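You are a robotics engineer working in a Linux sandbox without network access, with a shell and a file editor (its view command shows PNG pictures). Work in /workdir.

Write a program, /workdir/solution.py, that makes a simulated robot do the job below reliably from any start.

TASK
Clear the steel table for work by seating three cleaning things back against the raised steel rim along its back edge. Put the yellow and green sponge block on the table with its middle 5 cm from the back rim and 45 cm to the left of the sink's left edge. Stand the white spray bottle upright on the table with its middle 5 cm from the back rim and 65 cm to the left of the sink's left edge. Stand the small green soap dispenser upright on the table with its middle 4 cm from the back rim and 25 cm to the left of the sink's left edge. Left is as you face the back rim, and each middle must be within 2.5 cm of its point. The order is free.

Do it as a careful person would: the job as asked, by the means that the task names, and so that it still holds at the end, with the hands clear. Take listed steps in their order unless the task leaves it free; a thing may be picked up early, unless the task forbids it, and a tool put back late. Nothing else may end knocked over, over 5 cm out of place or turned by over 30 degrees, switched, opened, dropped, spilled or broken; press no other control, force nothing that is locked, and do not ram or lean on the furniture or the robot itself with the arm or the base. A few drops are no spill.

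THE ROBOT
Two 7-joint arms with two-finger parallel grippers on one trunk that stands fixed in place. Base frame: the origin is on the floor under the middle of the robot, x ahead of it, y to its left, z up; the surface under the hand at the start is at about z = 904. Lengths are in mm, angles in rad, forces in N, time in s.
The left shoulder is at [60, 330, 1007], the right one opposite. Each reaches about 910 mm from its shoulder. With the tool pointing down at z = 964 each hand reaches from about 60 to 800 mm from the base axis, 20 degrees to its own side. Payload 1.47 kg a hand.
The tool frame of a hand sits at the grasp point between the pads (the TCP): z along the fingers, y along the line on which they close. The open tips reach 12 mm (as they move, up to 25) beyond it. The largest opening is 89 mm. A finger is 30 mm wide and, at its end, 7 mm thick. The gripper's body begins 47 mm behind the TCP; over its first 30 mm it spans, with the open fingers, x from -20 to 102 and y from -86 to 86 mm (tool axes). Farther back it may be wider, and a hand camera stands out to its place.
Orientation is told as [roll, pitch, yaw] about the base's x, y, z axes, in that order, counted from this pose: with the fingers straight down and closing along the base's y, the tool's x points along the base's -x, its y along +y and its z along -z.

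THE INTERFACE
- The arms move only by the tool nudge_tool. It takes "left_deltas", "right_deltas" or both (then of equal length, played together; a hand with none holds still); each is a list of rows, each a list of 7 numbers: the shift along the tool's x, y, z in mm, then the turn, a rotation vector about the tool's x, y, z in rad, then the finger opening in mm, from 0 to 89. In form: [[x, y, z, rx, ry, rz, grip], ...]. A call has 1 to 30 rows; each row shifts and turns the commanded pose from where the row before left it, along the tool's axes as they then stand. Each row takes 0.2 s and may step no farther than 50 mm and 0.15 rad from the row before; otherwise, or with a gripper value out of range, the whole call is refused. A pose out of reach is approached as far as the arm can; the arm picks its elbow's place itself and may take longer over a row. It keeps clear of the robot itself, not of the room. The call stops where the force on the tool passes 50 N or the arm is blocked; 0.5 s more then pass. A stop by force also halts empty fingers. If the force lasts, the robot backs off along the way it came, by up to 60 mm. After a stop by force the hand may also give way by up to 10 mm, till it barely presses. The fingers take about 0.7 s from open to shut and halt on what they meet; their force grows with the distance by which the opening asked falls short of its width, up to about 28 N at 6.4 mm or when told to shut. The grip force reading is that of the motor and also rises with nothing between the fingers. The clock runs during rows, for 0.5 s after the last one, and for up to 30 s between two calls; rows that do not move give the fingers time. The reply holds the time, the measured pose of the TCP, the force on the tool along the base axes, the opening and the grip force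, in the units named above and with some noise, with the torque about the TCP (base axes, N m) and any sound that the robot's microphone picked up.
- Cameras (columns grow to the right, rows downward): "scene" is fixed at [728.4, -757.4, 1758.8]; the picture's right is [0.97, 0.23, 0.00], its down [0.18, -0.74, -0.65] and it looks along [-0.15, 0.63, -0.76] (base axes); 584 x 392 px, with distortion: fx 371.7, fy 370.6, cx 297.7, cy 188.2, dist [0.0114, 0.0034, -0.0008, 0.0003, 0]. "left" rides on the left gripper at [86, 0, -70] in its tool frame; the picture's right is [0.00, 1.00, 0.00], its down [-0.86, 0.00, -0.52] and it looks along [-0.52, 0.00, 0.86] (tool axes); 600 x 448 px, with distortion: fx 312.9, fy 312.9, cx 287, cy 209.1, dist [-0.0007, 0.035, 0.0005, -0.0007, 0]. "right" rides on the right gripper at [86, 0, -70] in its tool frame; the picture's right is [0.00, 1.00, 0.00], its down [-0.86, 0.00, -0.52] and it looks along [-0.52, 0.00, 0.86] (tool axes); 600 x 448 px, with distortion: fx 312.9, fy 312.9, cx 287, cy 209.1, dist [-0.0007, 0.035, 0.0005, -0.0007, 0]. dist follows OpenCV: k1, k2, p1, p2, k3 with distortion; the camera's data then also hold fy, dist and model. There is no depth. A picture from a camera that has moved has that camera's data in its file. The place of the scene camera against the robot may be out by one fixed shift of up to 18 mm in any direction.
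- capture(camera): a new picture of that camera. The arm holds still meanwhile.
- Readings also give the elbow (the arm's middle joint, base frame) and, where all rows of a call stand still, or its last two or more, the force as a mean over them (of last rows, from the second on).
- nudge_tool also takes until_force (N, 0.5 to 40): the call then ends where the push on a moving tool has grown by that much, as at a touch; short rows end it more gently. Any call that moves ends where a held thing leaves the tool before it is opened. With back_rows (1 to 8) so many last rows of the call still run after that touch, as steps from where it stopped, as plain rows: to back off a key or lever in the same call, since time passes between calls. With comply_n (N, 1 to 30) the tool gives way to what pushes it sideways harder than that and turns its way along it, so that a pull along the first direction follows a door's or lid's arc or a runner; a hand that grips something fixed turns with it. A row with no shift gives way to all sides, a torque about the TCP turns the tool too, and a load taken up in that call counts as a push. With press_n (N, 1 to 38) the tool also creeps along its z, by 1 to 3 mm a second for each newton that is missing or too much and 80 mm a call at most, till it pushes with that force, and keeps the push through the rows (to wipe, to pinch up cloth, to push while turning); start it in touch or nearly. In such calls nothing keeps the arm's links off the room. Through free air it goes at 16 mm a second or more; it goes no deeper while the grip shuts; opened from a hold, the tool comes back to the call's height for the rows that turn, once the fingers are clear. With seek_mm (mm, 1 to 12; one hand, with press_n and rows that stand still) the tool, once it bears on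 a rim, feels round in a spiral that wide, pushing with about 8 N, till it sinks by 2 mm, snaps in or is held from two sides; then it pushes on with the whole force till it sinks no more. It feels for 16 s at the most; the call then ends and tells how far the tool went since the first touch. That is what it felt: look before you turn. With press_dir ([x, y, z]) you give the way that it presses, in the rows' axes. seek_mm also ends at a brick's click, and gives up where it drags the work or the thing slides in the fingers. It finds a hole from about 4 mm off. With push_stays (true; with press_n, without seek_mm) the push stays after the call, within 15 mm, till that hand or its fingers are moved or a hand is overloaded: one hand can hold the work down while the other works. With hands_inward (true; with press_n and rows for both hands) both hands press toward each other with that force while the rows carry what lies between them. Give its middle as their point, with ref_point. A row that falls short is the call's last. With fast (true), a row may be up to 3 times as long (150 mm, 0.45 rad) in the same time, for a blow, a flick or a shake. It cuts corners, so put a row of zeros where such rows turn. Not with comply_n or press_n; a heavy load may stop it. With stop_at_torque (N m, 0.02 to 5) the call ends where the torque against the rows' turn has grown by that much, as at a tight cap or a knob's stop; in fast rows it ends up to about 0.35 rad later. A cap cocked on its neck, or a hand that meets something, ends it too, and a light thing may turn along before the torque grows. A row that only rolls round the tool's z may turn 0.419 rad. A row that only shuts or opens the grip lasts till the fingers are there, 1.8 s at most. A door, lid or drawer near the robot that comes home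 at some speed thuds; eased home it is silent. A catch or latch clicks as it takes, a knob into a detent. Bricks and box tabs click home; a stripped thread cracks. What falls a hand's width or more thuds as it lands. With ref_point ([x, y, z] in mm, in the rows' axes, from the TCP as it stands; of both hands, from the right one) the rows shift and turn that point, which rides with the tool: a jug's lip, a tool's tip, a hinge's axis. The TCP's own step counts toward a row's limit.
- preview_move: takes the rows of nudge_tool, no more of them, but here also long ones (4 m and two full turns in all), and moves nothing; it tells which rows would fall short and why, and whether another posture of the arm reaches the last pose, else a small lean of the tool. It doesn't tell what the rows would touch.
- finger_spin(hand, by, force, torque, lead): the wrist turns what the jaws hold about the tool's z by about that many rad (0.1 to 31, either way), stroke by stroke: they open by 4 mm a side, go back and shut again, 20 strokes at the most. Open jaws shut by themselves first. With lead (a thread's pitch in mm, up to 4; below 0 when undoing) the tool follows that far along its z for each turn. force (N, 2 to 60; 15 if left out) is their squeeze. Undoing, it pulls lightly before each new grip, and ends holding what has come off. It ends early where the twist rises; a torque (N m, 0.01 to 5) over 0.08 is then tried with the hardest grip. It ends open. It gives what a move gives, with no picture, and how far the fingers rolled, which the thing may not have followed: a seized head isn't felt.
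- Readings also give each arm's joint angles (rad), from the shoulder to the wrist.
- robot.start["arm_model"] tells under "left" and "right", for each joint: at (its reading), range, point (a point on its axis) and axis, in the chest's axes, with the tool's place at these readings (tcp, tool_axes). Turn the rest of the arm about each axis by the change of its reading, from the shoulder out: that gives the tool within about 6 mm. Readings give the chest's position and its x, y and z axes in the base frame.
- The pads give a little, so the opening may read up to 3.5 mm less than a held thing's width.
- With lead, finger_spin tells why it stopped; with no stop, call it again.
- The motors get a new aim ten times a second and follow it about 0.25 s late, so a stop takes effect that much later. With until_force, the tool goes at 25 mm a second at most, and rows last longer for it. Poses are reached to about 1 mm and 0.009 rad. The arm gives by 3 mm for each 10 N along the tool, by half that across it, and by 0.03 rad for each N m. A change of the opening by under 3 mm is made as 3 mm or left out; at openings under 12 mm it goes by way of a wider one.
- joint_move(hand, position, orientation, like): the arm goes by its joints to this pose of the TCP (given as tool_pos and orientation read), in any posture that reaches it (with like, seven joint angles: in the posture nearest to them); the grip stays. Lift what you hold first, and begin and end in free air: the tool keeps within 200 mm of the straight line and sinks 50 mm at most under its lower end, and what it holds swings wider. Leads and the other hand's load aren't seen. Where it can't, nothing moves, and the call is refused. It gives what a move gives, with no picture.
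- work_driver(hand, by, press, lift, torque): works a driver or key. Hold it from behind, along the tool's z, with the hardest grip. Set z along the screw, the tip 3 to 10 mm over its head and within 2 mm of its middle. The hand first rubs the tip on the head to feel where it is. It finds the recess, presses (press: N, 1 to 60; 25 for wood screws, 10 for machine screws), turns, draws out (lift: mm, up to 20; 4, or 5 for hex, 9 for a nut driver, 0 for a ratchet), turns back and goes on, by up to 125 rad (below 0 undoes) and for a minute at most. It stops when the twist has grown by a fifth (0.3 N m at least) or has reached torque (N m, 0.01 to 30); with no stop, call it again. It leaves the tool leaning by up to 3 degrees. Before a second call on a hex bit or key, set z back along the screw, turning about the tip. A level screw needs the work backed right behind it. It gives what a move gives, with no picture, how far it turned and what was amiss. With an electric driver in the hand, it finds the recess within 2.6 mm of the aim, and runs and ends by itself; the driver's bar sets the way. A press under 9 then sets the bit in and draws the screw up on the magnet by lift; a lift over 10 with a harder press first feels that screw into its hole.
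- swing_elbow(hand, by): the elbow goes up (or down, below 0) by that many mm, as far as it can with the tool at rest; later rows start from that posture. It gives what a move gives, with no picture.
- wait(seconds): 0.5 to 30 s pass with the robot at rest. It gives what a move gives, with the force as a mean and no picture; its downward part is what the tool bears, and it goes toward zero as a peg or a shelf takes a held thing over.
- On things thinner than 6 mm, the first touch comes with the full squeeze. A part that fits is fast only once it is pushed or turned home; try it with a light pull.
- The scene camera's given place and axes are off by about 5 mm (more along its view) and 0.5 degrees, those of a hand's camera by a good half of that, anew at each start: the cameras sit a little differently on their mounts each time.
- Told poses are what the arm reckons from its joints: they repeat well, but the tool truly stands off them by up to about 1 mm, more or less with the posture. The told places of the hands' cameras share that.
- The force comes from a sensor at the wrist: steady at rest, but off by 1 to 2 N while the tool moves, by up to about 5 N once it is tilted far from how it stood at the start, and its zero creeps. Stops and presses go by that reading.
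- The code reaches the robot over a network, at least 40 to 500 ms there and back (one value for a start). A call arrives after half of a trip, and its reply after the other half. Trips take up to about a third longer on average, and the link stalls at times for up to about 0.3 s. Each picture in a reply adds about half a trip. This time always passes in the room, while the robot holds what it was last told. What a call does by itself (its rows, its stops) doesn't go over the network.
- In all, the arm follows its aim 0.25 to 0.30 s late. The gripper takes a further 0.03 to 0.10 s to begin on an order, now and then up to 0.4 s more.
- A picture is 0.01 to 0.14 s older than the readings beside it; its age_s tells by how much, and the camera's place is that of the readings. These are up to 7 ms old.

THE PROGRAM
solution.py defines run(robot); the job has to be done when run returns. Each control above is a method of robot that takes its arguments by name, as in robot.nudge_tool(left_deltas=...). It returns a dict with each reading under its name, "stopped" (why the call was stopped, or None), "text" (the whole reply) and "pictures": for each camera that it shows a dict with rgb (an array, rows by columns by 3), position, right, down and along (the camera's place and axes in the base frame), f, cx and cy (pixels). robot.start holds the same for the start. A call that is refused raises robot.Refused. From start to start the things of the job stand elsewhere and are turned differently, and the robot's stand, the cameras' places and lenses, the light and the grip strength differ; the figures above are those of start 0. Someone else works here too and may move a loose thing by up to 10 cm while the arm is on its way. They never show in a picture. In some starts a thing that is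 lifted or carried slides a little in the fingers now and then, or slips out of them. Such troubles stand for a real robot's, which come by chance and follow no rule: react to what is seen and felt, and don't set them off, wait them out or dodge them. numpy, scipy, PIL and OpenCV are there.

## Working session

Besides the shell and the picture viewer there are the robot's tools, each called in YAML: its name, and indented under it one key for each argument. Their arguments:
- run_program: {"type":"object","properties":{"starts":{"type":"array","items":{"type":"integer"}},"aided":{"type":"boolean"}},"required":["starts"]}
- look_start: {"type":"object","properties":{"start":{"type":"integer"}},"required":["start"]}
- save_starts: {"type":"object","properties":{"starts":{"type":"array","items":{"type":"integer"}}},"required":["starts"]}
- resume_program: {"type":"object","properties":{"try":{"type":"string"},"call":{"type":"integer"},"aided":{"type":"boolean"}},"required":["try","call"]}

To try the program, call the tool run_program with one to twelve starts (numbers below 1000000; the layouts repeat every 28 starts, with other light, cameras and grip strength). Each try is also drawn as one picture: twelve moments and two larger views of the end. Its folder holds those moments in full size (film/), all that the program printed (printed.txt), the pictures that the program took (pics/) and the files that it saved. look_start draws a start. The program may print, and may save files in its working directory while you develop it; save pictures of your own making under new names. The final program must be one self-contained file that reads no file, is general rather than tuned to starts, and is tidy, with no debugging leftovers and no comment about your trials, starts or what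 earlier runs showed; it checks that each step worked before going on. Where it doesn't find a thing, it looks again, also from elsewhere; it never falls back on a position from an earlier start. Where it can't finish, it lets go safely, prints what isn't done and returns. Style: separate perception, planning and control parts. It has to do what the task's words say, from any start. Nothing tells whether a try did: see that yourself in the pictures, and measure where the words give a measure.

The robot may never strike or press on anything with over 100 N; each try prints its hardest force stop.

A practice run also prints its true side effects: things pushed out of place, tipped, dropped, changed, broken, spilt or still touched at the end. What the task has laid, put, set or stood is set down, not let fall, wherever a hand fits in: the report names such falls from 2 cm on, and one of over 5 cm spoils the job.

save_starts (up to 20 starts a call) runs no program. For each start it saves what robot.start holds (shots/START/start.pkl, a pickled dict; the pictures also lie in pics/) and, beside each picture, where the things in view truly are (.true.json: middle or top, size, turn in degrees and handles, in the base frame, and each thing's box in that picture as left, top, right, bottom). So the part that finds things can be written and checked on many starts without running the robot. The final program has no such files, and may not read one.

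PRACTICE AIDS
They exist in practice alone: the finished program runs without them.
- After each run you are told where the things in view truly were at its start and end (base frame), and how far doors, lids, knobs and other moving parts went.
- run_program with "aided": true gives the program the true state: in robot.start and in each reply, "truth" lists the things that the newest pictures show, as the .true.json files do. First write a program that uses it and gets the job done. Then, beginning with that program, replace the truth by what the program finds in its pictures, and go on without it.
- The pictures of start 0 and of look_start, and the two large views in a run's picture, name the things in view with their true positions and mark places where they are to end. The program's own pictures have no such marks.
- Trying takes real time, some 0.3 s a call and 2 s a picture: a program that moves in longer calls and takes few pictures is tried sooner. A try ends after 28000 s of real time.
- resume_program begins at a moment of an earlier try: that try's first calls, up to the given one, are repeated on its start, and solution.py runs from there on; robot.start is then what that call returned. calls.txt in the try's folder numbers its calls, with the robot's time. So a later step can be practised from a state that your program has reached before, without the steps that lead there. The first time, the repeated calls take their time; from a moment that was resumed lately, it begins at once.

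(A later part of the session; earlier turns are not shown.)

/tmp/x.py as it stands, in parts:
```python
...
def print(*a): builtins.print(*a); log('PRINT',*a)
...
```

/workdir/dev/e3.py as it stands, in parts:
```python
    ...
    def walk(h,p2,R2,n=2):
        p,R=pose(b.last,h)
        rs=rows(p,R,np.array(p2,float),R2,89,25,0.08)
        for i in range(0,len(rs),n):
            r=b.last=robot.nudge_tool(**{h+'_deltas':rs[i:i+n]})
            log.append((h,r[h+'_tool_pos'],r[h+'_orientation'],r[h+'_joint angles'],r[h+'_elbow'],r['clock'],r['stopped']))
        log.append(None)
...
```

run_program:
  starts: [166,170,171,172,173,174,175,176,177,178,179,180]

```text
start 166: the program ran to its end; ended at 470 s after 226 calls; force stops 0; side effects: none; picture: runs/048_start166/film.png
truly, at the start (base frame, mm): sponge middle [558.0, 37.0, 920.0]; steel table top top [490.0, -20.0, 904.0], turned -90.0 degrees; spray bottle middle [449.0, -57.0, 1039.0], turned -90.0 degrees; soap dispenser middle [425.0, -209.0, 972.0], turned -90.0 degrees; spray bottle trigger middle [449.0, -21.0, 1129.0], turned to -0.0 degrees (shut 0.0, open 20.0); soap dispenser pump middle [425.0, -199.0, 1062.0], slid to -0.0 (shut 0.0, open 13.0); red jar lid middle [333.0, 300.0, 907.0], turned -90.0 degrees
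truly, at the end (base frame, mm): sponge middle [773.0, -38.0, 920.0]; steel table top top [490.0, -20.0, 904.0], turned -90.0 degrees; spray bottle middle [773.0, 151.0, 1039.0], turned -99.0 degrees; soap dispenser middle [789.0, -240.0, 972.0], turned -120.0 degrees
truly, parts that move: spray bottle trigger turns from 0 (shut) to 20 (open) degrees: -0 at the start, -0 to -0 on the way, -0 at the end; soap dispenser pump slides from 0 (shut) to 13 (open) mm: -0 at the start, -0 to -0 on the way, -0 at the end; tap spout turns from 0 (shut) to 140 (open) degrees: 0 at the start, 0 to 0 on the way, 0 at the end

start 170: the program ran to its end; ended at 338 s after 189 calls; force stops 0; side effects: none; picture: runs/048_start170/film.png
truly, at the start (base frame, mm): sponge middle [783.0, -123.0, 920.0]; steel table top top [590.0, 130.0, 904.0], turned -90.0 degrees; spray bottle middle [640.0, 240.0, 1039.0], turned -90.0 degrees; soap dispenser middle [497.0, 32.0, 972.0], turned -90.0 degrees; soap dispenser pump middle [497.0, 42.0, 1062.0], slid to -0.0 (shut 0.0, open 13.0); spray bottle trigger middle [640.0, 277.0, 1129.0], turned to -0.0 degrees (shut 0.0, open 20.0)
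truly, at the end (base frame, mm): sponge middle [873.0, 108.0, 920.0]; steel table top top [590.0, 130.0, 904.0], turned -90.0 degrees; spray bottle middle [881.0, 309.0, 1039.0], turned -100.0 degrees; soap dispenser middle [893.0, -92.0, 972.0], turned -90.0 degrees
truly, parts that move: soap dispenser pump slides from 0 (shut) to 13 (open) mm: -0 at the start, -0 to -0 on the way, -0 at the end; spray bottle trigger turns from 0 (shut) to 20 (open) degrees: -0 at the start, -0 to -0 on the way, -0 at the end; tap spout turns from 0 (shut) to 140 (open) degrees: 0 at the start, 0 to 0 on the way, 0 at the end

start 171: the program ran to its end; ended at 341 s after 206 calls; force stops 0; side effects: none; picture: runs/048_start171/film.png
truly, at the start (base frame, mm): sponge middle [258.0, 418.0, 920.0]; steel table top top [490.0, 130.0, 904.0], turned -90.0 degrees; spray bottle middle [446.0, 463.0, 1039.0], turned -90.0 degrees; soap dispenser middle [534.0, 19.0, 972.0], turned -90.0 degrees; soap dispenser pump middle [534.0, 29.0, 1062.0], slid to -0.0 (shut 0.0, open 13.0); spray bottle trigger middle [446.0, 500.0, 1129.0], turned to -0.0 degrees (shut 0.0, open 20.0); red jar lid middle [398.0, 619.0, 907.0], turned -90.0 degrees
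truly, at the end (base frame, mm): sponge middle [773.0, 108.0, 920.0]; steel table top top [490.0, 130.0, 904.0], turned -90.0 degrees; spray bottle middle [783.0, 310.0, 1039.0], turned -110.0 degrees; soap dispenser middle [793.0, -92.0, 972.0], turned -87.0 degrees; tap spout middle [632.0, -564.0, 1200.0], turned to 0.0 degrees (shut 0.0, open 140.0)
truly, parts that move: soap dispenser pump slides from 0 (shut) to 13 (open) mm: -0 at the start, -0 to -0 on the way, -0 at the end; spray bottle trigger turns from 0 (shut) to 20 (open) degrees: -0 at the start, -0 to -0 on the way, -0 at the end; tap spout turns from 0 (shut) to 140 (open) degrees: 0 at the start, 0 to 0 on the way, 0 at the end; silver roller arm slides from 0 (shut) to 3 (open) mm: -0 at the start, -0 to -0 on the way, -0 at the end; silver drive wheel turns from 0 (shut) to 360 (open) degrees: 0 at the start, 0 to 0 on the way, 0 at the end; can opener head slides from 0 (shut) to 100 (open) mm: -0 at the start, -0 to -0 on the way, -0 at the end; can opener crank turns from 0 (shut) to 360 (open) degrees: 0 at the start, 0 to 0 on the way, 0 at the end

start 172: the program ran to its end; ended at 274 s after 161 calls; force stops 0; side effects: none; picture: runs/048_start172/film.png
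truly, at the start (base frame, mm): sponge middle [542.0, 3.0, 920.0]; steel table top top [540.0, -20.0, 904.0], turned -90.0 degrees; spray bottle middle [722.0, 152.0, 1039.0], turned -90.0 degrees; soap dispenser middle [627.0, -228.0, 972.0], turned -90.0 degrees; red jar lid middle [621.0, 300.0, 907.0], turned -90.0 degrees; soap dispenser pump middle [627.0, -218.0, 1062.0], slid to -0.0 (shut 0.0, open 13.0)
truly, at the end (base frame, mm): sponge middle [823.0, -38.0, 920.0]; steel table top top [540.0, -20.0, 904.0], turned -90.0 degrees; spray bottle middle [832.0, 164.0, 1039.0], turned -100.0 degrees; soap dispenser middle [841.0, -237.0, 972.0], turned -88.0 degrees
truly, parts that move: soap dispenser pump slides from 0 (shut) to 13 (open) mm: -0 at the start, -0 to -0 on the way, -0 at the end; spray bottle trigger turns from 0 (shut) to 20 (open) degrees: -0 at the start, -0 to -0 on the way, -0 at the end; tap spout turns from 0 (shut) to 140 (open) degrees: 0 at the start, 0 to 0 on the way, 0 at the end

start 173: the program ran to its end; ended at 400 s after 209 calls; force stops 0; side effects: none; picture: runs/048_start173/film.png
truly, at the start (base frame, mm): sponge middle [553.0, -418.0, 920.0]; steel table top top [590.0, -20.0, 904.0], turned -90.0 degrees; spray bottle middle [614.0, -50.0, 1039.0], turned -90.0 degrees; soap dispenser middle [316.0, -456.0, 972.0], turned -90.0 degrees; soap dispenser pump middle [316.0, -446.0, 1062.0], slid to -0.0 (shut 0.0, open 13.0); red jar lid middle [498.0, 133.0, 907.0], turned -90.0 degrees; dish soap bottle middle [545.0, -930.0, 1029.0], turned -78.0 degrees
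truly, at the end (base frame, mm): sponge middle [877.0, -37.0, 920.0]; steel table top top [590.0, -20.0, 904.0], turned -90.0 degrees; spray bottle middle [880.0, 159.0, 1039.0], turned -113.0 degrees; soap dispenser middle [894.0, -241.0, 972.0], turned -108.0 degrees
truly, parts that move: soap dispenser pump slides from 0 (shut) to 13 (open) mm: -0 at the start, -0 to -0 on the way, -0 at the end; spray bottle trigger turns from 0 (shut) to 20 (open) degrees: -0 at the start, -0 to -0 on the way, -0 at the end; tap spout turns from 0 (shut) to 140 (open) degrees: 0 at the start, 0 to 0 on the way, 0 at the end; tap lever turns from 0 (shut) to 42 (open) degrees: 0 at the start, 0 to 0 on the way, 0 at the end

start 174: the program ran to its end; ended at 340 s after 197 calls; force stops 0; side effects: none; picture: runs/048_start174/film.png
truly, at the start (base frame, mm): sponge middle [706.0, 148.0, 920.0]; steel table top top [490.0, 230.0, 904.0], turned -90.0 degrees; spray bottle middle [396.0, 442.0, 1039.0], turned -90.0 degrees; soap dispenser middle [331.0, -15.0, 972.0], turned -90.0 degrees; soap dispenser pump middle [331.0, -5.0, 1062.0], slid to -0.0 (shut 0.0, open 13.0); spray bottle trigger middle [396.0, 479.0, 1129.0], turned to -0.0 degrees (shut 0.0, open 20.0)
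truly, at the end (base frame, mm): sponge middle [772.0, 210.0, 920.0]; steel table top top [490.0, 230.0, 904.0], turned -90.0 degrees; spray bottle middle [779.0, 408.0, 1039.0], turned -110.0 degrees; soap dispenser middle [788.0, 10.0, 972.0], turned -87.0 degrees; tap spout middle [632.0, -464.0, 1200.0], turned to 0.0 degrees (shut 0.0, open 140.0)
truly, parts that move: soap dispenser pump slides from 0 (shut) to 13 (open) mm: -0 at the start, -0 to -0 on the way, -0 at the end; spray bottle trigger turns from 0 (shut) to 20 (open) degrees: -0 at the start, -0 to -0 on the way, -0 at the end; tap spout turns from 0 (shut) to 140 (open) degrees: 0 at the start, 0 to 0 on the way, 0 at the end; soap bottle flip lid turns from 0 (shut) to 165 (open) degrees: 152 at the start, 152 to 152 on the way, 152 at the end

start 175: the program ran to its end; ended at 310 s after 179 calls; force stops 0; side effects: none; picture: runs/048_start175/film.png
truly, at the start (base frame, mm): sponge middle [188.0, -62.0, 920.0]; steel table top top [490.0, 30.0, 904.0], turned -90.0 degrees; spray bottle middle [631.0, 229.0, 1039.0], turned -90.0 degrees; soap dispenser middle [569.0, -280.0, 972.0], turned -90.0 degrees; soap dispenser pump middle [569.0, -270.0, 1062.0], slid to -0.0 (shut 0.0, open 13.0); red jar lid middle [398.0, 264.0, 907.0], turned -90.0 degrees
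truly, at the end (base frame, mm): sponge middle [772.0, 8.0, 920.0]; steel table top top [490.0, 30.0, 904.0], turned -90.0 degrees; spray bottle middle [779.0, 206.0, 1039.0], turned -90.0 degrees; soap dispenser middle [790.0, -188.0, 972.0], turned -89.0 degrees
truly, parts that move: soap dispenser pump slides from 0 (shut) to 13 (open) mm: -0 at the start, -0 to -0 on the way, -0 at the end; spray bottle trigger turns from 0 (shut) to 20 (open) degrees: -0 at the start, -0 to -0 on the way, -0 at the end; tap spout turns from 0 (shut) to 140 (open) degrees: 0 at the start, 0 to 0 on the way, 0 at the end; tap lever turns from 0 (shut) to 42 (open) degrees: 0 at the start, 0 to 0 on the way, 0 at the end; tap temperature knob turns from 0 (shut) to 90 (open) degrees: -0 at the start, -0 to -0 on the way, -0 at the end

start 176: the program ran to its end; ended at 310 s after 177 calls; force stops 0; side effects: none; picture: runs/048_start176/film.png
truly, at the start (base frame, mm): sponge middle [360.0, 94.0, 920.0]; steel table top top [490.0, -70.0, 904.0], turned -90.0 degrees; spray bottle middle [653.0, 151.0, 1039.0], turned -90.0 degrees; soap dispenser middle [652.0, -432.0, 972.0], turned -90.0 degrees; red jar lid middle [470.0, 250.0, 907.0], turned -90.0 degrees; soap dispenser pump middle [652.0, -422.0, 1062.0], slid to -0.0 (shut 0.0, open 13.0)
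truly, at the end (base frame, mm): sponge middle [776.0, -92.0, 920.0]; steel table top top [490.0, -70.0, 904.0], turned -90.0 degrees; spray bottle middle [782.0, 107.0, 1039.0], turned -89.0 degrees; soap dispenser middle [794.0, -294.0, 972.0], turned -89.0 degrees
truly, parts that move: soap dispenser pump slides from 0 (shut) to 13 (open) mm: -0 at the start, -0 to -0 on the way, -0 at the end; spray bottle trigger turns from 0 (shut) to 20 (open) degrees: -0 at the start, -0 to -0 on the way, -0 at the end; tap spout turns from 0 (shut) to 140 (open) degrees: 0 at the start, 0 to 0 on the way, 0 at the end; tap lever turns from 0 (shut) to 42 (open) degrees: 0 at the start, 0 to 0 on the way, 0 at the end; tap temperature knob turns from 0 (shut) to 90 (open) degrees: -0 at the start, -0 to -0 on the way, -0 at the end

start 177: the program ran to its end; ended at 423 s after 226 calls; force stops 0; side effects: none; picture: runs/048_start177/film.png
truly, at the start (base frame, mm): sponge middle [216.0, -155.0, 920.0]; steel table top top [490.0, 30.0, 904.0], turned -90.0 degrees; spray bottle middle [248.0, 177.0, 1039.0], turned -90.0 degrees; soap dispenser middle [462.0, -251.0, 972.0], turned -90.0 degrees; spray bottle trigger middle [248.0, 214.0, 1129.0], turned to -0.0 degrees (shut 0.0, open 20.0); soap dispenser pump middle [462.0, -241.0, 1062.0], slid to -0.0 (shut 0.0, open 13.0); red jar lid middle [398.0, 307.0, 907.0], turned -90.0 degrees
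truly, at the end (base frame, mm): sponge middle [774.0, 12.0, 920.0]; steel table top top [490.0, 30.0, 904.0], turned -90.0 degrees; spray bottle middle [782.0, 212.0, 1039.0], turned -97.0 degrees; soap dispenser middle [792.0, -189.0, 972.0], turned -88.0 degrees
truly, parts that move: spray bottle trigger turns from 0 (shut) to 20 (open) degrees: -0 at the start, -0 to -0 on the way, -0 at the end; soap dispenser pump slides from 0 (shut) to 13 (open) mm: -0 at the start, -0 to -0 on the way, -0 at the end; tap spout turns from 0 (shut) to 140 (open) degrees: 0 at the start, 0 to 0 on the way, 0 at the end; tap lever turns from 0 (shut) to 42 (open) degrees: 0 at the start, 0 to 0 on the way, 0 at the end

start 178: the program ran to its end; ended at 371 s after 201 calls; force stops 0; side effects: none; picture: runs/048_start178/film.png
truly, at the start (base frame, mm): sponge middle [478.0, -80.0, 920.0]; steel table top top [590.0, -70.0, 904.0], turned -90.0 degrees; spray bottle middle [404.0, 166.0, 1039.0], turned -90.0 degrees; soap dispenser middle [835.0, -356.0, 972.0], turned -90.0 degrees; spray bottle trigger middle [404.0, 202.0, 1129.0], turned to -0.0 degrees (shut 0.0, open 20.0)
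truly, at the end (base frame, mm): sponge middle [872.0, -93.0, 920.0]; steel table top top [590.0, -70.0, 904.0], turned -90.0 degrees; spray bottle middle [877.0, 105.0, 1039.0], turned -124.0 degrees; soap dispenser middle [888.0, -294.0, 972.0], turned -92.0 degrees
truly, parts that move: spray bottle trigger turns from 0 (shut) to 20 (open) degrees: -0 at the start, -0 to -0 on the way, -0 at the end; silver drive wheel turns from 0 (shut) to 360 (open) degrees: 0 at the start, 0 to 0 on the way, 0 at the end; can opener head slides from 0 (shut) to 100 (open) mm: -0 at the start, -0 to -0 on the way, -0 at the end; soap dispenser pump slides from 0 (shut) to 13 (open) mm: -0 at the start, -0 to -0 on the way, -0 at the end; tap spout turns from 0 (shut) to 140 (open) degrees: 0 at the start, 0 to 0 on the way, 0 at the end; tap lever turns from 0 (shut) to 42 (open) degrees: 0 at the start, 0 to 0 on the way, 0 at the end

start 179: the program ran to its end; ended at 377 s after 184 calls; force stops 0; side effects: none; picture: runs/048_start179/film.png
truly, at the start (base frame, mm): sponge middle [391.0, -171.0, 920.0]; steel table top top [490.0, -70.0, 904.0], turned -90.0 degrees; spray bottle middle [462.0, 206.0, 1039.0], turned -90.0 degrees; soap dispenser middle [527.0, -198.0, 972.0], turned -90.0 degrees; soap dispenser pump middle [527.0, -188.0, 1062.0], slid to -0.0 (shut 0.0, open 13.0)
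truly, at the end (base frame, mm): sponge middle [770.0, -86.0, 920.0]; steel table top top [490.0, -70.0, 904.0], turned -90.0 degrees; spray bottle middle [777.0, 112.0, 1039.0], turned -90.0 degrees; soap dispenser middle [786.0, -282.0, 972.0], turned -90.0 degrees
truly, parts that move: soap dispenser pump slides from 0 (shut) to 13 (open) mm: -0 at the start, -0 to -0 on the way, -0 at the end; spray bottle trigger turns from 0 (shut) to 20 (open) degrees: -0 at the start, -0 to -0 on the way, -0 at the end; tap spout turns from 0 (shut) to 140 (open) degrees: 0 at the start, 0 to 0 on the way, 0 at the end

start 180: the program ran to its end; ended at 422 s after 220 calls; force stops 0; side effects: none; picture: runs/048_start180/film.png
truly, at the start (base frame, mm): sponge middle [311.0, 4.0, 920.0]; steel table top top [540.0, -20.0, 904.0], turned -90.0 degrees; spray bottle middle [400.0, 356.0, 1039.0], turned -90.0 degrees; soap dispenser middle [411.0, -174.0, 972.0], turned -90.0 degrees; spray bottle trigger middle [400.0, 392.0, 1129.0], turned to -0.0 degrees (shut 0.0, open 20.0); soap dispenser pump middle [411.0, -164.0, 1062.0], slid to -0.0 (shut 0.0, open 13.0); red jar lid middle [319.0, 300.0, 907.0], turned -90.0 degrees
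truly, at the end (base frame, mm): sponge middle [825.0, -45.0, 920.0]; steel table top top [540.0, -20.0, 904.0], turned -90.0 degrees; spray bottle middle [830.0, 158.0, 1039.0], turned -130.0 degrees; soap dispenser middle [838.0, -241.0, 972.0], turned -130.0 degrees
truly, parts that move: spray bottle trigger turns from 0 (shut) to 20 (open) degrees: -0 at the start, -0 to -0 on the way, -0 at the end; soap dispenser pump slides from 0 (shut) to 13 (open) mm: -0 at the start, -0 to -0 on the way, -0 at the end; can opener head slides from 0 (shut) to 100 (open) mm: -0 at the start, -0 to -0 on the way, -0 at the end; can opener crank turns from 0 (shut) to 360 (open) degrees: 0 at the start, 0 to 0 on the way, 0 at the end; silver drive wheel turns from 0 (shut) to 360 (open) degrees: 0 at the start, 0 to 0 on the way, 0 at the end; silver roller arm slides from 0 (shut) to 3 (open) mm: -0 at the start, -0 to -0 on the way, -0 at the end
```

run_program:
  starts: [181,182,183,184,185,186,187,188,189,190,191,192]

```text
start 181: the program ran to its end; ended at 336 s after 186 calls; force stops 0; side effects: none; picture: runs/049_start181/film.png
truly, at the start (base frame, mm): sponge middle [442.0, -45.0, 920.0]; steel table top top [540.0, 80.0, 904.0], turned -90.0 degrees; spray bottle middle [532.0, 380.0, 1039.0], turned -90.0 degrees; soap dispenser middle [532.0, -298.0, 972.0], turned -90.0 degrees; soap dispenser pump middle [532.0, -288.0, 1062.0], slid to -0.0 (shut 0.0, open 13.0); spray bottle trigger middle [532.0, 416.0, 1129.0], turned to -0.0 degrees (shut 0.0, open 20.0); red jar lid middle [448.0, 327.0, 907.0], turned -90.0 degrees
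truly, at the end (base frame, mm): sponge middle [824.0, 63.0, 920.0]; steel table top top [540.0, 80.0, 904.0], turned -90.0 degrees; spray bottle middle [833.0, 263.0, 1039.0], turned -100.0 degrees; soap dispenser middle [842.0, -137.0, 972.0], turned -92.0 degrees
truly, parts that move: soap dispenser pump slides from 0 (shut) to 13 (open) mm: -0 at the start, -0 to -0 on the way, -0 at the end; spray bottle trigger turns from 0 (shut) to 20 (open) degrees: -0 at the start, -0 to -0 on the way, -0 at the end; tap spout turns from 0 (shut) to 140 (open) degrees: 0 at the start, 0 to 0 on the way, 0 at the end; tap lever turns from 0 (shut) to 42 (open) degrees: 0 at the start, 0 to 0 on the way, 0 at the end; tap temperature knob turns from 0 (shut) to 90 (open) degrees: -0 at the start, -0 to -0 on the way, -0 at the end

start 182: the program ran to its end; ended at 363 s after 204 calls; force stops 0; side effects: none; picture: runs/049_start182/film.png
truly, at the start (base frame, mm): sponge middle [304.0, 72.0, 920.0]; steel table top top [490.0, 230.0, 904.0], turned -90.0 degrees; spray bottle middle [303.0, 621.0, 1039.0], turned -90.0 degrees; soap dispenser middle [329.0, -76.0, 972.0], turned -90.0 degrees; soap dispenser pump middle [329.0, -66.0, 1062.0], slid to -0.0 (shut 0.0, open 13.0); red jar lid middle [202.0, 550.0, 907.0], turned -90.0 degrees
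truly, at the end (base frame, mm): sponge middle [770.0, 207.0, 920.0]; steel table top top [490.0, 230.0, 904.0], turned -90.0 degrees; spray bottle middle [777.0, 409.0, 1039.0], turned -131.0 degrees; soap dispenser middle [788.0, 9.0, 972.0], turned -90.0 degrees; tap spout middle [632.0, -464.0, 1200.0], turned to 0.0 degrees (shut 0.0, open 140.0)
truly, parts that move: soap dispenser pump slides from 0 (shut) to 13 (open) mm: -0 at the start, -0 to -0 on the way, -0 at the end; tap spout turns from 0 (shut) to 140 (open) degrees: 0 at the start, 0 to 0 on the way, 0 at the end; soap bottle flip lid turns from 0 (shut) to 165 (open) degrees: 152 at the start, 152 to 152 on the way, 152 at the end; spray bottle trigger turns from 0 (shut) to 20 (open) degrees: -0 at the start, -0 to -0 on the way, -0 at the end; can opener head slides from 0 (shut) to 100 (open) mm: -0 at the start, -0 to -0 on the way, -0 at the end; can opener crank turns from 0 (shut) to 360 (open) degrees: 0 at the start, 0 to 0 on the way, 0 at the end; tap lever turns from 0 (shut) to 42 (open) degrees: 0 at the start, 0 to 0 on the way, 0 at the end

start 183: the program ran to its end; ended at 439 s after 227 calls; force stops 0; side effects: none; picture: runs/049_start183/film.png
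truly, at the start (base frame, mm): sponge middle [756.0, -153.0, 920.0]; steel table top top [590.0, -20.0, 904.0], turned -90.0 degrees; spray bottle middle [434.0, 0.0, 1039.0], turned -90.0 degrees; soap dispenser middle [464.0, -442.0, 972.0], turned -90.0 degrees; spray bottle trigger middle [434.0, 37.0, 1129.0], turned to -0.0 degrees (shut 0.0, open 20.0); soap dispenser pump middle [464.0, -432.0, 1062.0], slid to -0.0 (shut 0.0, open 13.0); red jar lid middle [498.0, 141.0, 907.0], turned -90.0 degrees
truly, at the end (base frame, mm): sponge middle [870.0, -43.0, 920.0]; steel table top top [590.0, -20.0, 904.0], turned -90.0 degrees; spray bottle middle [879.0, 155.0, 1039.0], turned -133.0 degrees; soap dispenser middle [888.0, -245.0, 972.0], turned -98.0 degrees
truly, parts that move: spray bottle trigger turns from 0 (shut) to 20 (open) degrees: -0 at the start, -0 to -0 on the way, -0 at the end; soap dispenser pump slides from 0 (shut) to 13 (open) mm: -0 at the start, -0 to -0 on the way, -0 at the end; tap spout turns from 0 (shut) to 140 (open) degrees: 0 at the start, 0 to 0 on the way, 0 at the end
Starting over with the soap dispenser: it slipped out of the fingers.

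start 184: the program ran to its end; ended at 337 s after 180 calls; force stops 0; side effects: none; picture: runs/049_start184/film.png
truly, at the start (base frame, mm): sponge middle [497.0, 27.0, 920.0]; steel table top top [490.0, -70.0, 904.0], turned -90.0 degrees; spray bottle middle [513.0, 162.0, 1039.0], turned -90.0 degrees; soap dispenser middle [425.0, -114.0, 972.0], turned -90.0 degrees; spray bottle trigger middle [513.0, 199.0, 1129.0], turned to -0.0 degrees (shut 0.0, open 20.0); soap dispenser pump middle [425.0, -104.0, 1062.0], slid to -0.0 (shut 0.0, open 13.0); red jar lid middle [280.0, 250.0, 907.0], turned -90.0 degrees
truly, at the end (base frame, mm): sponge middle [774.0, -91.0, 920.0]; steel table top top [490.0, -70.0, 904.0], turned -90.0 degrees; spray bottle middle [782.0, 110.0, 1039.0], turned -100.0 degrees; soap dispenser middle [789.0, -290.0, 972.0], turned -120.0 degrees
truly, parts that move: spray bottle trigger turns from 0 (shut) to 20 (open) degrees: -0 at the start, -0 to -0 on the way, -0 at the end; soap dispenser pump slides from 0 (shut) to 13 (open) mm: -0 at the start, -0 to -0 on the way, -0 at the end; tap spout turns from 0 (shut) to 140 (open) degrees: 0 at the start, 0 to 0 on the way, 0 at the end

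start 185: the program ran to its end; ended at 307 s after 178 calls; force stops 0; side effects: none; picture: runs/049_start185/film.png
truly, at the start (base frame, mm): sponge middle [559.0, -76.0, 920.0]; steel table top top [490.0, -20.0, 904.0], turned -90.0 degrees; spray bottle middle [559.0, 93.0, 1039.0], turned -90.0 degrees; soap dispenser middle [418.0, -447.0, 972.0], turned -90.0 degrees; spray bottle trigger middle [559.0, 130.0, 1129.0], turned to -0.0 degrees (shut 0.0, open 20.0); soap dispenser pump middle [418.0, -437.0, 1062.0], slid to -0.0 (shut 0.0, open 13.0); red jar lid middle [398.0, 143.0, 907.0], turned -90.0 degrees
truly, at the end (base frame, mm): sponge middle [774.0, -45.0, 920.0]; steel table top top [490.0, -20.0, 904.0], turned -90.0 degrees; spray bottle middle [783.0, 155.0, 1039.0], turned -91.0 degrees; soap dispenser middle [792.0, -242.0, 972.0], turned -92.0 degrees
truly, parts that move: spray bottle trigger turns from 0 (shut) to 20 (open) degrees: -0 at the start, -0 to -0 on the way, -0 at the end; soap dispenser pump slides from 0 (shut) to 13 (open) mm: -0 at the start, -0 to -0 on the way, -0 at the end; tap spout turns from 0 (shut) to 140 (open) degrees: 0 at the start, 0 to 0 on the way, 0 at the end; tap lever turns from 0 (shut) to 42 (open) degrees: 0 at the start, 0 to 0 on the way, 0 at the end; tap temperature knob turns from 0 (shut) to 90 (open) degrees: -0 at the start, -0 to -0 on the way, -0 at the end

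start 186: the program ran to its end; ended at 436 s after 230 calls; force stops 0; side effects: none; picture: runs/049_start186/film.png
truly, at the start (base frame, mm): sponge middle [442.0, -176.0, 920.0]; steel table top top [540.0, -70.0, 904.0], turned -90.0 degrees; spray bottle middle [396.0, 72.0, 1039.0], turned -90.0 degrees; soap dispenser middle [592.0, -298.0, 972.0], turned -90.0 degrees; spray bottle trigger middle [396.0, 109.0, 1129.0], turned to -0.0 degrees (shut 0.0, open 20.0); soap dispenser pump middle [592.0, -288.0, 1062.0], slid to -0.0 (shut 0.0, open 13.0); red jar lid middle [384.0, 250.0, 907.0], turned -90.0 degrees
truly, at the end (base frame, mm): sponge middle [820.0, -85.0, 920.0]; steel table top top [540.0, -70.0, 904.0], turned -90.0 degrees; spray bottle middle [826.0, 111.0, 1039.0], turned -77.0 degrees; soap dispenser middle [838.0, -285.0, 972.0], turned -90.0 degrees
truly, parts that move: spray bottle trigger turns from 0 (shut) to 20 (open) degrees: -0 at the start, -0 to -0 on the way, -0 at the end; soap dispenser pump slides from 0 (shut) to 13 (open) mm: -0 at the start, -0 to -0 on the way, -0 at the end; tap spout turns from 0 (shut) to 140 (open) degrees: 0 at the start, 0 to 0 on the way, 0 at the end

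start 187: the program ran to its end; ended at 379 s after 223 calls; force stops 0; side effects: none; picture: runs/049_start187/film.png
truly, at the start (base frame, mm): sponge middle [220.0, 163.0, 920.0]; steel table top top [490.0, 330.0, 904.0], turned -90.0 degrees; spray bottle middle [281.0, 571.0, 1039.0], turned -90.0 degrees; soap dispenser middle [354.0, 80.0, 972.0], turned -90.0 degrees; soap dispenser pump middle [354.0, 90.0, 1062.0], slid to -0.0 (shut 0.0, open 13.0); spray bottle trigger middle [281.0, 608.0, 1129.0], turned to -0.0 degrees (shut 0.0, open 20.0); red jar lid middle [398.0, 512.0, 907.0], turned -90.0 degrees
truly, at the end (base frame, mm): sponge middle [774.0, 308.0, 920.0]; steel table top top [490.0, 330.0, 904.0], turned -90.0 degrees; spray bottle middle [777.0, 508.0, 1039.0], turned -141.0 degrees; soap dispenser middle [791.0, 109.0, 972.0], turned -93.0 degrees; tap spout middle [632.0, -364.0, 1200.0], turned to 0.0 degrees (shut 0.0, open 140.0); soap bottle cap middle [445.0, -580.0, 1156.0], turned -78.0 degrees; soap bottle flip lid middle [452.0, -615.0, 1165.0], turned to 152.0 degrees (shut 0.0, open 165.0)
truly, parts that move: soap dispenser pump slides from 0 (shut) to 13 (open) mm: -0 at the start, -0 to -0 on the way, -0 at the end; spray bottle trigger turns from 0 (shut) to 20 (open) degrees: -0 at the start, -0 to -0 on the way, -0 at the end; tap spout turns from 0 (shut) to 140 (open) degrees: 0 at the start, 0 to 0 on the way, 0 at the end; soap bottle flip lid turns from 0 (shut) to 165 (open) degrees: 152 at the start, 152 to 152 on the way, 152 at the end; can opener head slides from 0 (shut) to 100 (open) mm: -0 at the start, -0 to -0 on the way, -0 at the end; can opener crank turns from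 0 (shut) to 360 (open) degrees: 0 at the start, 0 to 0 on the way, 0 at the end; tap lever turns from 0 (shut) to 42 (open) degrees: 0 at the start, 0 to 0 on the way, 0 at the end

start 188: the program ran to its end; ended at 375 s after 198 calls; force stops 0; side effects: none; picture: runs/049_start188/film.png
truly, at the start (base frame, mm): sponge middle [227.0, 142.0, 920.0]; steel table top top [490.0, 130.0, 904.0], turned -90.0 degrees; spray bottle middle [466.0, 173.0, 1039.0], turned -90.0 degrees; soap dispenser middle [325.0, -63.0, 972.0], turned -90.0 degrees; soap dispenser pump middle [325.0, -53.0, 1062.0], slid to -0.0 (shut 0.0, open 13.0); spray bottle trigger middle [466.0, 209.0, 1129.0], turned to -0.0 degrees (shut 0.0, open 20.0); red jar lid middle [329.0, 450.0, 907.0], turned -90.0 degrees
truly, at the end (base frame, mm): sponge middle [770.0, 105.0, 920.0]; steel table top top [490.0, 130.0, 904.0], turned -90.0 degrees; spray bottle middle [778.0, 309.0, 1039.0], turned -90.0 degrees; soap dispenser middle [785.0, -94.0, 972.0], turned -130.0 degrees; tap spout middle [632.0, -564.0, 1200.0], turned to 0.0 degrees (shut 0.0, open 140.0)
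truly, parts that move: soap dispenser pump slides from 0 (shut) to 13 (open) mm: -0 at the start, -0 to -0 on the way, -0 at the end; spray bottle trigger turns from 0 (shut) to 20 (open) degrees: -0 at the start, -0 to -0 on the way, -0 at the end; tap spout turns from 0 (shut) to 140 (open) degrees: 0 at the start, 0 to 0 on the way, 0 at the end

start 189: the program ran to its end; ended at 313 s after 186 calls; force stops 0; side effects: none; picture: runs/049_start189/film.png
truly, at the start (base frame, mm): sponge middle [601.0, -54.0, 920.0]; steel table top top [490.0, -70.0, 904.0], turned -90.0 degrees; spray bottle middle [576.0, 368.0, 1039.0], turned -90.0 degrees; soap dispenser middle [367.0, -80.0, 972.0], turned -90.0 degrees; soap dispenser pump middle [367.0, -70.0, 1062.0], slid to -0.0 (shut 0.0, open 13.0); spray bottle trigger middle [576.0, 405.0, 1129.0], turned to -0.0 degrees (shut 0.0, open 20.0)
truly, at the end (base frame, mm): sponge middle [773.0, -87.0, 920.0]; steel table top top [490.0, -70.0, 904.0], turned -90.0 degrees; spray bottle middle [780.0, 110.0, 1039.0], turned -90.0 degrees; soap dispenser middle [789.0, -291.0, 972.0], turned -132.0 degrees
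truly, parts that move: soap dispenser pump slides from 0 (shut) to 13 (open) mm: -0 at the start, -0 to -0 on the way, -0 at the end; spray bottle trigger turns from 0 (shut) to 20 (open) degrees: -0 at the start, -0 to -0 on the way, -0 at the end; tea box lid turns from 0 (shut) to 105 (open) degrees: 2.9 at the start, 2.9 to 2.9 on the way, 2.9 at the end

start 190: the program ran to its end; ended at 414 s after 226 calls; force stops 0; side effects: none; picture: runs/049_start190/film.png
truly, at the start (base frame, mm): sponge middle [428.0, -172.0, 920.0]; steel table top top [590.0, -70.0, 904.0], turned -90.0 degrees; spray bottle middle [493.0, 76.0, 1039.0], turned -90.0 degrees; soap dispenser middle [522.0, -216.0, 972.0], turned -90.0 degrees; spray bottle trigger middle [493.0, 113.0, 1129.0], turned to -0.0 degrees (shut 0.0, open 20.0); soap dispenser pump middle [522.0, -206.0, 1062.0], slid to -0.0 (shut 0.0, open 13.0); red jar lid middle [304.0, 250.0, 907.0], turned -90.0 degrees
truly, at the end (base frame, mm): sponge middle [873.0, -85.0, 920.0]; steel table top top [590.0, -70.0, 904.0], turned -90.0 degrees; spray bottle middle [880.0, 115.0, 1039.0], turned -125.0 degrees; soap dispenser middle [888.0, -287.0, 972.0], turned -129.0 degrees
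truly, parts that move: spray bottle trigger turns from 0 (shut) to 20 (open) degrees: -0 at the start, -0 to -0 on the way, -0 at the end; soap dispenser pump slides from 0 (shut) to 13 (open) mm: -0 at the start, -0 to 0.6 on the way, -0 at the end; tap spout turns from 0 (shut) to 140 (open) degrees: 0 at the start, 0 to 0 on the way, 0 at the end
Starting over with the soap dispenser: it slipped out of the fingers.

start 191: the program ran to its end; ended at 356 s after 212 calls; force stops 0; side effects: none; picture: runs/049_start191/film.png
truly, at the start (base frame, mm): sponge middle [316.0, 136.0, 920.0]; steel table top top [490.0, -70.0, 904.0], turned -90.0 degrees; spray bottle middle [499.0, 349.0, 1039.0], turned -90.0 degrees; soap dispenser middle [291.0, -182.0, 972.0], turned -90.0 degrees; soap dispenser pump middle [291.0, -172.0, 1062.0], slid to -0.0 (shut 0.0, open 13.0); spray bottle trigger middle [499.0, 386.0, 1129.0], turned to -0.0 degrees (shut 0.0, open 20.0); red jar lid middle [398.0, 285.0, 907.0], turned -90.0 degrees
truly, at the end (base frame, mm): sponge middle [772.0, -84.0, 920.0]; steel table top top [490.0, -70.0, 904.0], turned -90.0 degrees; spray bottle middle [780.0, 112.0, 1039.0], turned -110.0 degrees; soap dispenser middle [790.0, -286.0, 972.0], turned 98.0 degrees
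truly, parts that move: soap dispenser pump slides from 0 (shut) to 13 (open) mm: -0 at the start, -0 to -0 on the way, -0 at the end; spray bottle trigger turns from 0 (shut) to 20 (open) degrees: -0 at the start, -0 to -0 on the way, -0 at the end; tea box lid turns from 0 (shut) to 105 (open) degrees: 2.9 at the start, 2.9 to 2.9 on the way, 2.9 at the end; can opener head slides from 0 (shut) to 100 (open) mm: -0 at the start, -0 to -0 on the way, -0 at the end

start 192: the program ran to its end; ended at 320 s after 183 calls; force stops 0; side effects: none; picture: runs/049_start192/film.png
truly, at the start (base frame, mm): sponge middle [442.0, -296.0, 920.0]; steel table top top [490.0, -70.0, 904.0], turned -90.0 degrees; spray bottle middle [618.0, -37.0, 1039.0], turned -90.0 degrees; soap dispenser middle [703.0, -259.0, 972.0], turned -90.0 degrees; red jar lid middle [446.0, 250.0, 907.0], turned -90.0 degrees; soap dispenser pump middle [703.0, -249.0, 1062.0], slid to -0.0 (shut 0.0, open 13.0)
truly, at the end (base frame, mm): sponge middle [771.0, -87.0, 920.0]; steel table top top [490.0, -70.0, 904.0], turned -90.0 degrees; spray bottle middle [779.0, 111.0, 1039.0], turned -92.0 degrees; soap dispenser middle [790.0, -289.0, 972.0], turned -92.0 degrees
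truly, parts that move: soap dispenser pump slides from 0 (shut) to 13 (open) mm: -0 at the start, -0 to -0 on the way, -0 at the end; spray bottle trigger turns from 0 (shut) to 20 (open) degrees: -0 at the start, -0 to -0 on the way, -0 at the end; tap spout turns from 0 (shut) to 140 (open) degrees: 0 at the start, 0 to 0 on the way, 0 at the end
```

run_program:
  starts: [193,194,195,196,197]

```text
start 193: the program ran to its end; ended at 336 s after 187 calls; force stops 0; side effects: none; picture: runs/050_start193/film.png
truly, at the start (base frame, mm): sponge middle [598.0, -69.0, 920.0]; steel table top top [540.0, 80.0, 904.0], turned -90.0 degrees; spray bottle middle [677.0, 111.0, 1039.0], turned -90.0 degrees; soap dispenser middle [322.0, -75.0, 972.0], turned -90.0 degrees; soap dispenser pump middle [322.0, -65.0, 1062.0], slid to -0.0 (shut 0.0, open 13.0); spray bottle trigger middle [677.0, 147.0, 1129.0], turned to -0.0 degrees (shut 0.0, open 20.0); red jar lid middle [448.0, 349.0, 907.0], turned -90.0 degrees
truly, at the end (base frame, mm): sponge middle [823.0, 63.0, 920.0]; steel table top top [540.0, 80.0, 904.0], turned -90.0 degrees; spray bottle middle [832.0, 261.0, 1039.0], turned -90.0 degrees; soap dispenser middle [836.0, -141.0, 972.0], turned -141.0 degrees
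truly, parts that move: soap dispenser pump slides from 0 (shut) to 13 (open) mm: -0 at the start, -0 to -0 on the way, -0 at the end; spray bottle trigger turns from 0 (shut) to 20 (open) degrees: -0 at the start, -0 to -0 on the way, -0 at the end; tap spout turns from 0 (shut) to 140 (open) degrees: 0 at the start, 0 to 0 on the way, 0 at the end

start 194: the program ran to its end; ended at 348 s after 187 calls; force stops 0; side effects: none; picture: runs/050_start194/film.png
truly, at the start (base frame, mm): sponge middle [558.0, 37.0, 920.0]; steel table top top [490.0, -20.0, 904.0], turned -90.0 degrees; spray bottle middle [449.0, -57.0, 1039.0], turned -90.0 degrees; soap dispenser middle [425.0, -209.0, 972.0], turned -90.0 degrees; spray bottle trigger middle [449.0, -21.0, 1129.0], turned to -0.0 degrees (shut 0.0, open 20.0); soap dispenser pump middle [425.0, -199.0, 1062.0], slid to -0.0 (shut 0.0, open 13.0); red jar lid middle [333.0, 300.0, 907.0], turned -90.0 degrees
truly, at the end (base frame, mm): sponge middle [773.0, -37.0, 920.0]; steel table top top [490.0, -20.0, 904.0], turned -90.0 degrees; spray bottle middle [782.0, 159.0, 1039.0], turned -100.0 degrees; soap dispenser middle [791.0, -237.0, 972.0], turned -111.0 degrees
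truly, parts that move: spray bottle trigger turns from 0 (shut) to 20 (open) degrees: -0 at the start, -0 to -0 on the way, -0 at the end; soap dispenser pump slides from 0 (shut) to 13 (open) mm: -0 at the start, -0 to -0 on the way, -0 at the end; tap spout turns from 0 (shut) to 140 (open) degrees: 0 at the start, 0 to 0 on the way, 0 at the end

start 195: the program ran to its end; ended at 380 s after 209 calls; force stops 0; side effects: none; picture: runs/050_start195/film.png
truly, at the start (base frame, mm): sponge middle [311.0, 182.0, 920.0]; steel table top top [490.0, -70.0, 904.0], turned -90.0 degrees; spray bottle middle [546.0, 222.0, 1039.0], turned -90.0 degrees; soap dispenser middle [314.0, -401.0, 972.0], turned -90.0 degrees; soap dispenser pump middle [314.0, -391.0, 1062.0], slid to -0.0 (shut 0.0, open 13.0); spray bottle trigger middle [546.0, 259.0, 1129.0], turned to -0.0 degrees (shut 0.0, open 20.0); red jar lid middle [398.0, 369.0, 907.0], turned -90.0 degrees
truly, at the end (base frame, mm): sponge middle [769.0, -85.0, 920.0]; steel table top top [490.0, -70.0, 904.0], turned -90.0 degrees; spray bottle middle [775.0, 115.0, 1039.0], turned -89.0 degrees; soap dispenser middle [785.0, -282.0, 972.0], turned -94.0 degrees
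truly, parts that move: soap dispenser pump slides from 0 (shut) to 13 (open) mm: -0 at the start, -0 to -0 on the way, -0 at the end; spray bottle trigger turns from 0 (shut) to 20 (open) degrees: -0 at the start, -0 to -0 on the way, -0 at the end; tap lever turns from 0 (shut) to 42 (open) degrees: 0 at the start, 0 to 0 on the way, 0 at the end; tap spout turns from 0 (shut) to 140 (open) degrees: 0 at the start, 0 to 0 on the way, 0 at the end; can opener head slides from 0 (shut) to 100 (open) mm: -0 at the start, -0 to -0 on the way, -0 at the end

start 196: the program ran to its end; ended at 349 s after 182 calls; force stops 0; side effects: none; picture: runs/050_start196/film.png
truly, at the start (base frame, mm): sponge middle [615.0, -109.0, 920.0]; steel table top top [540.0, -20.0, 904.0], turned -90.0 degrees; spray bottle middle [506.0, 177.0, 1039.0], turned -90.0 degrees; soap dispenser middle [461.0, -301.0, 972.0], turned -90.0 degrees; soap dispenser pump middle [461.0, -291.0, 1062.0], slid to -0.0 (shut 0.0, open 13.0); spray bottle trigger middle [506.0, 214.0, 1129.0], turned to -0.0 degrees (shut 0.0, open 20.0)
truly, at the end (base frame, mm): sponge middle [822.0, -38.0, 920.0]; steel table top top [540.0, -20.0, 904.0], turned -90.0 degrees; spray bottle middle [829.0, 159.0, 1039.0], turned -100.0 degrees; soap dispenser middle [840.0, -238.0, 972.0], turned -108.0 degrees
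truly, parts that move: soap dispenser pump slides from 0 (shut) to 13 (open) mm: -0 at the start, -0 to -0 on the way, -0 at the end; spray bottle trigger turns from 0 (shut) to 20 (open) degrees: -0 at the start, -0 to -0 on the way, -0 at the end; tap spout turns from 0 (shut) to 140 (open) degrees: 0 at the start, 0 to 0 on the way, 0 at the end

start 197: the program ran to its end; ended at 435 s after 231 calls; force stops 0; side effects: none; picture: runs/050_start197/film.png
truly, at the start (base frame, mm): sponge middle [355.0, 91.0, 920.0]; steel table top top [490.0, 30.0, 904.0], turned -90.0 degrees; spray bottle middle [202.0, 270.0, 1039.0], turned -90.0 degrees; soap dispenser middle [233.0, -33.0, 972.0], turned -90.0 degrees; spray bottle trigger middle [202.0, 307.0, 1129.0], turned to -0.0 degrees (shut 0.0, open 20.0); soap dispenser pump middle [233.0, -23.0, 1062.0], slid to -0.0 (shut 0.0, open 13.0); red jar lid middle [398.0, 418.0, 907.0], turned -90.0 degrees
truly, at the end (base frame, mm): sponge middle [773.0, 12.0, 920.0]; steel table top top [490.0, 30.0, 904.0], turned -90.0 degrees; spray bottle middle [778.0, 208.0, 1039.0], turned -143.0 degrees; soap dispenser middle [791.0, -188.0, 972.0], turned 91.0 degrees
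truly, parts that move: spray bottle trigger turns from 0 (shut) to 20 (open) degrees: -0 at the start, -0 to -0 on the way, -0 at the end; soap dispenser pump slides from 0 (shut) to 13 (open) mm: -0 at the start, -0 to -0 on the way, -0 at the end; tap spout turns from 0 (shut) to 140 (open) degrees: 0 at the start, 0 to 0 on the way, 0 at the end; can opener head slides from 0 (shut) to 100 (open) mm: -0 at the start, -0 to -0 on the way, -0 at the end; can opener crank turns from 0 (shut) to 360 (open) degrees: 0 at the start, 0 to 0 on the way, 0 at the end
```

```bash
cd /workdir && cmp solution.py runs/050_start197/solution.py && cmp solution.py runs/048_start166/solution.py && echo same; python3 -m pyflakes solution.py; grep -nE "pickle|truth|TODO|debug|runs/|shots" solution.py; python3 - <<'EOF'
import glob,re
n=0
for d in sorted(glob.glob('runs/048_*')+glob.glob('runs/049_*')+glob.glob('runs/050_*')):
    s=''.join(l.split()[3][0] for l in open(d+'/calls.txt'))
    grips=len(re.findall(r'wncnc',s))
    regrip=len(re.findall(r'wn{3,}w(?:nw)*n?c(?:nc)*n?wncnc',s))
    sets=len(re.findall(r'wn{3,}w',s)); moves=len(re.findall(r'ncncncwnc',s))
    n+=regrip>0
    print(d[5:],'moves',moves,'set-downs',sets,'regrips',regrip,open(d+'/printed.txt').read().strip()[:80])
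print(n)
EOF
```

```text
same
048_start166 moves 3 set-downs 3 regrips 0 
048_start170 moves 3 set-downs 4 regrips 1 
048_start171 moves 3 set-downs 3 regrips 0 
048_start172 moves 3 set-downs 3 regrips 0 
048_start173 moves 3 set-downs 3 regrips 0 
048_start174 moves 3 set-downs 3 regrips 0 
048_start175 moves 3 set-downs 3 regrips 0 
048_start176 moves 3 set-downs 3 regrips 0 
048_start177 moves 3 set-downs 3 regrips 0 
048_start178 moves 3 set-downs 4 regrips 1 
048_start179 moves 3 set-downs 3 regrips 0 
048_start180 moves 3 set-downs 3 regrips 0 
049_start181 moves 3 set-downs 3 regrips 0 
049_start182 moves 3 set-downs 3 regrips 0 
049_start183 moves 4 set-downs 4 regrips 0 Starting over with the soap dispenser: it slipped out of the fingers.
049_start184 moves 3 set-downs 3 regrips 0 
049_start185 moves 3 set-downs 3 regrips 0 
049_start186 moves 3 set-downs 5 regrips 2 
049_start187 moves 3 set-downs 3 regrips 0 
049_start188 moves 3 set-downs 3 regrips 0 
049_start189 moves 3 set-downs 3 regrips 0 
049_start190 moves 4 set-downs 3 regrips 0 Starting over with the soap dispenser: it slipped out of the fingers.
049_start191 moves 3 set-downs 3 regrips 0 
049_start192 moves 3 set-downs 3 regrips 0 
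050_start193 moves 3 set-downs 3 regrips 0 
050_start194 moves 3 set-downs 3 regrips 0 
050_start195 moves 3 set-downs 4 regrips 1 
050_start196 moves 3 set-downs 3 regrips 0 
050_start197 moves 3 set-downs 3 regrips 0 
4
python3.13: No module named pyflakes
```

View /workdir/runs/049_start190/film.png

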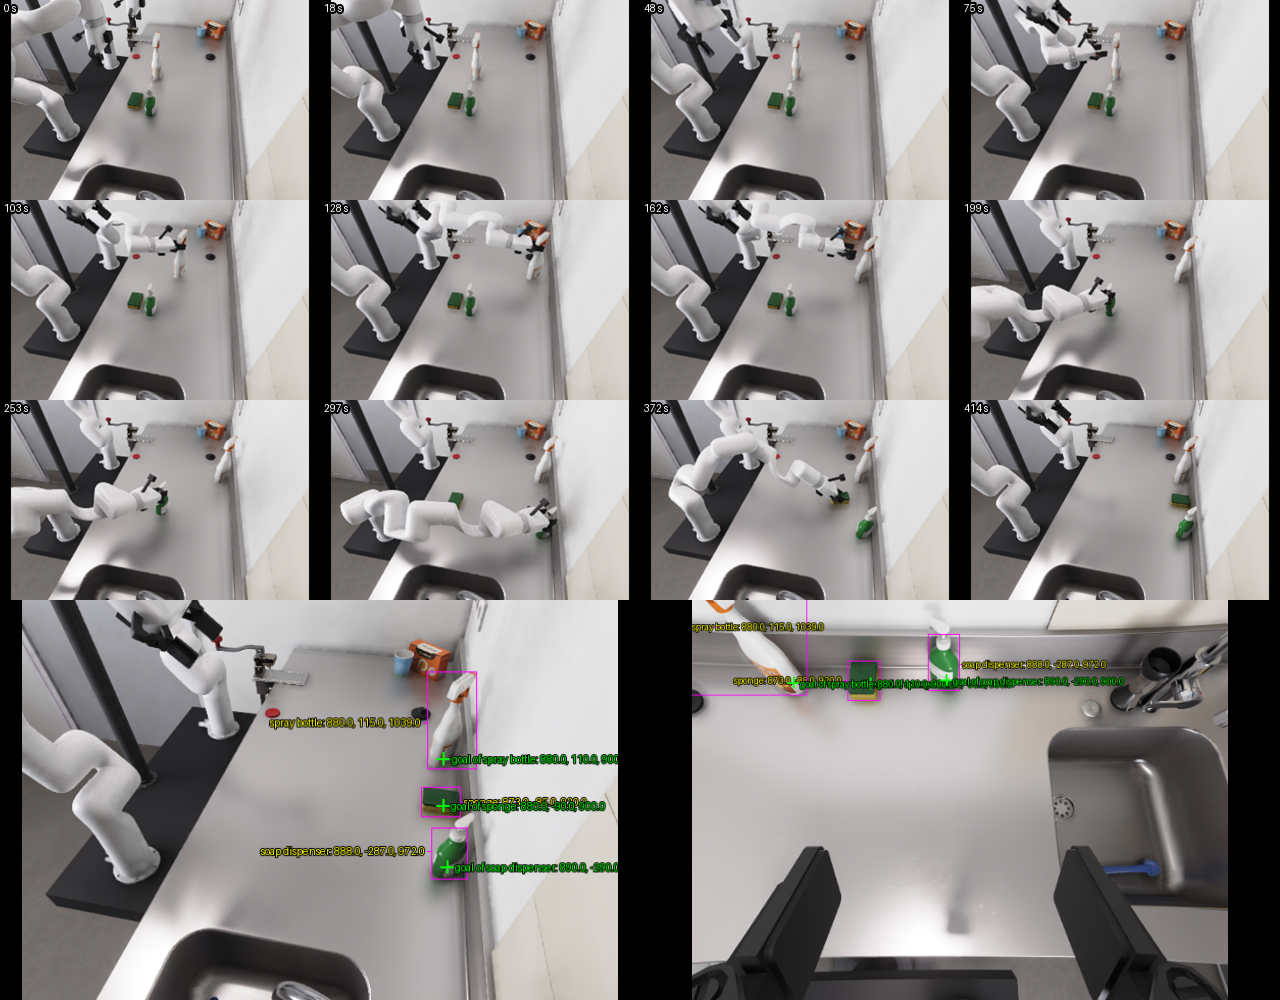

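```bash
cd /workdir && python3 - <<'EOF'
import ast,re
src=open('solution.py').read(); t=ast.parse(src)
names=set()
for n in ast.walk(t):
    if isinstance(n,(ast.FunctionDef,ast.ClassDef)): names.add(n.name)
    if isinstance(n,ast.Name) and isinstance(n.ctx,ast.Store): names.add(n.id)
    if isinstance(n,ast.Attribute) and isinstance(n.ctx,ast.Store): names.add(n.attr)
    if isinstance(n,ast.alias): names.add(n.asname or n.name)
print('used once:',[k for k in names if len(re.findall(r'\b'+re.escape(k)+r'\b',src))<2])
print('longest line',max(map(len,src.split('\n'))))
EOF
```

```text
used once: ['__mul__']
longest line 120
```

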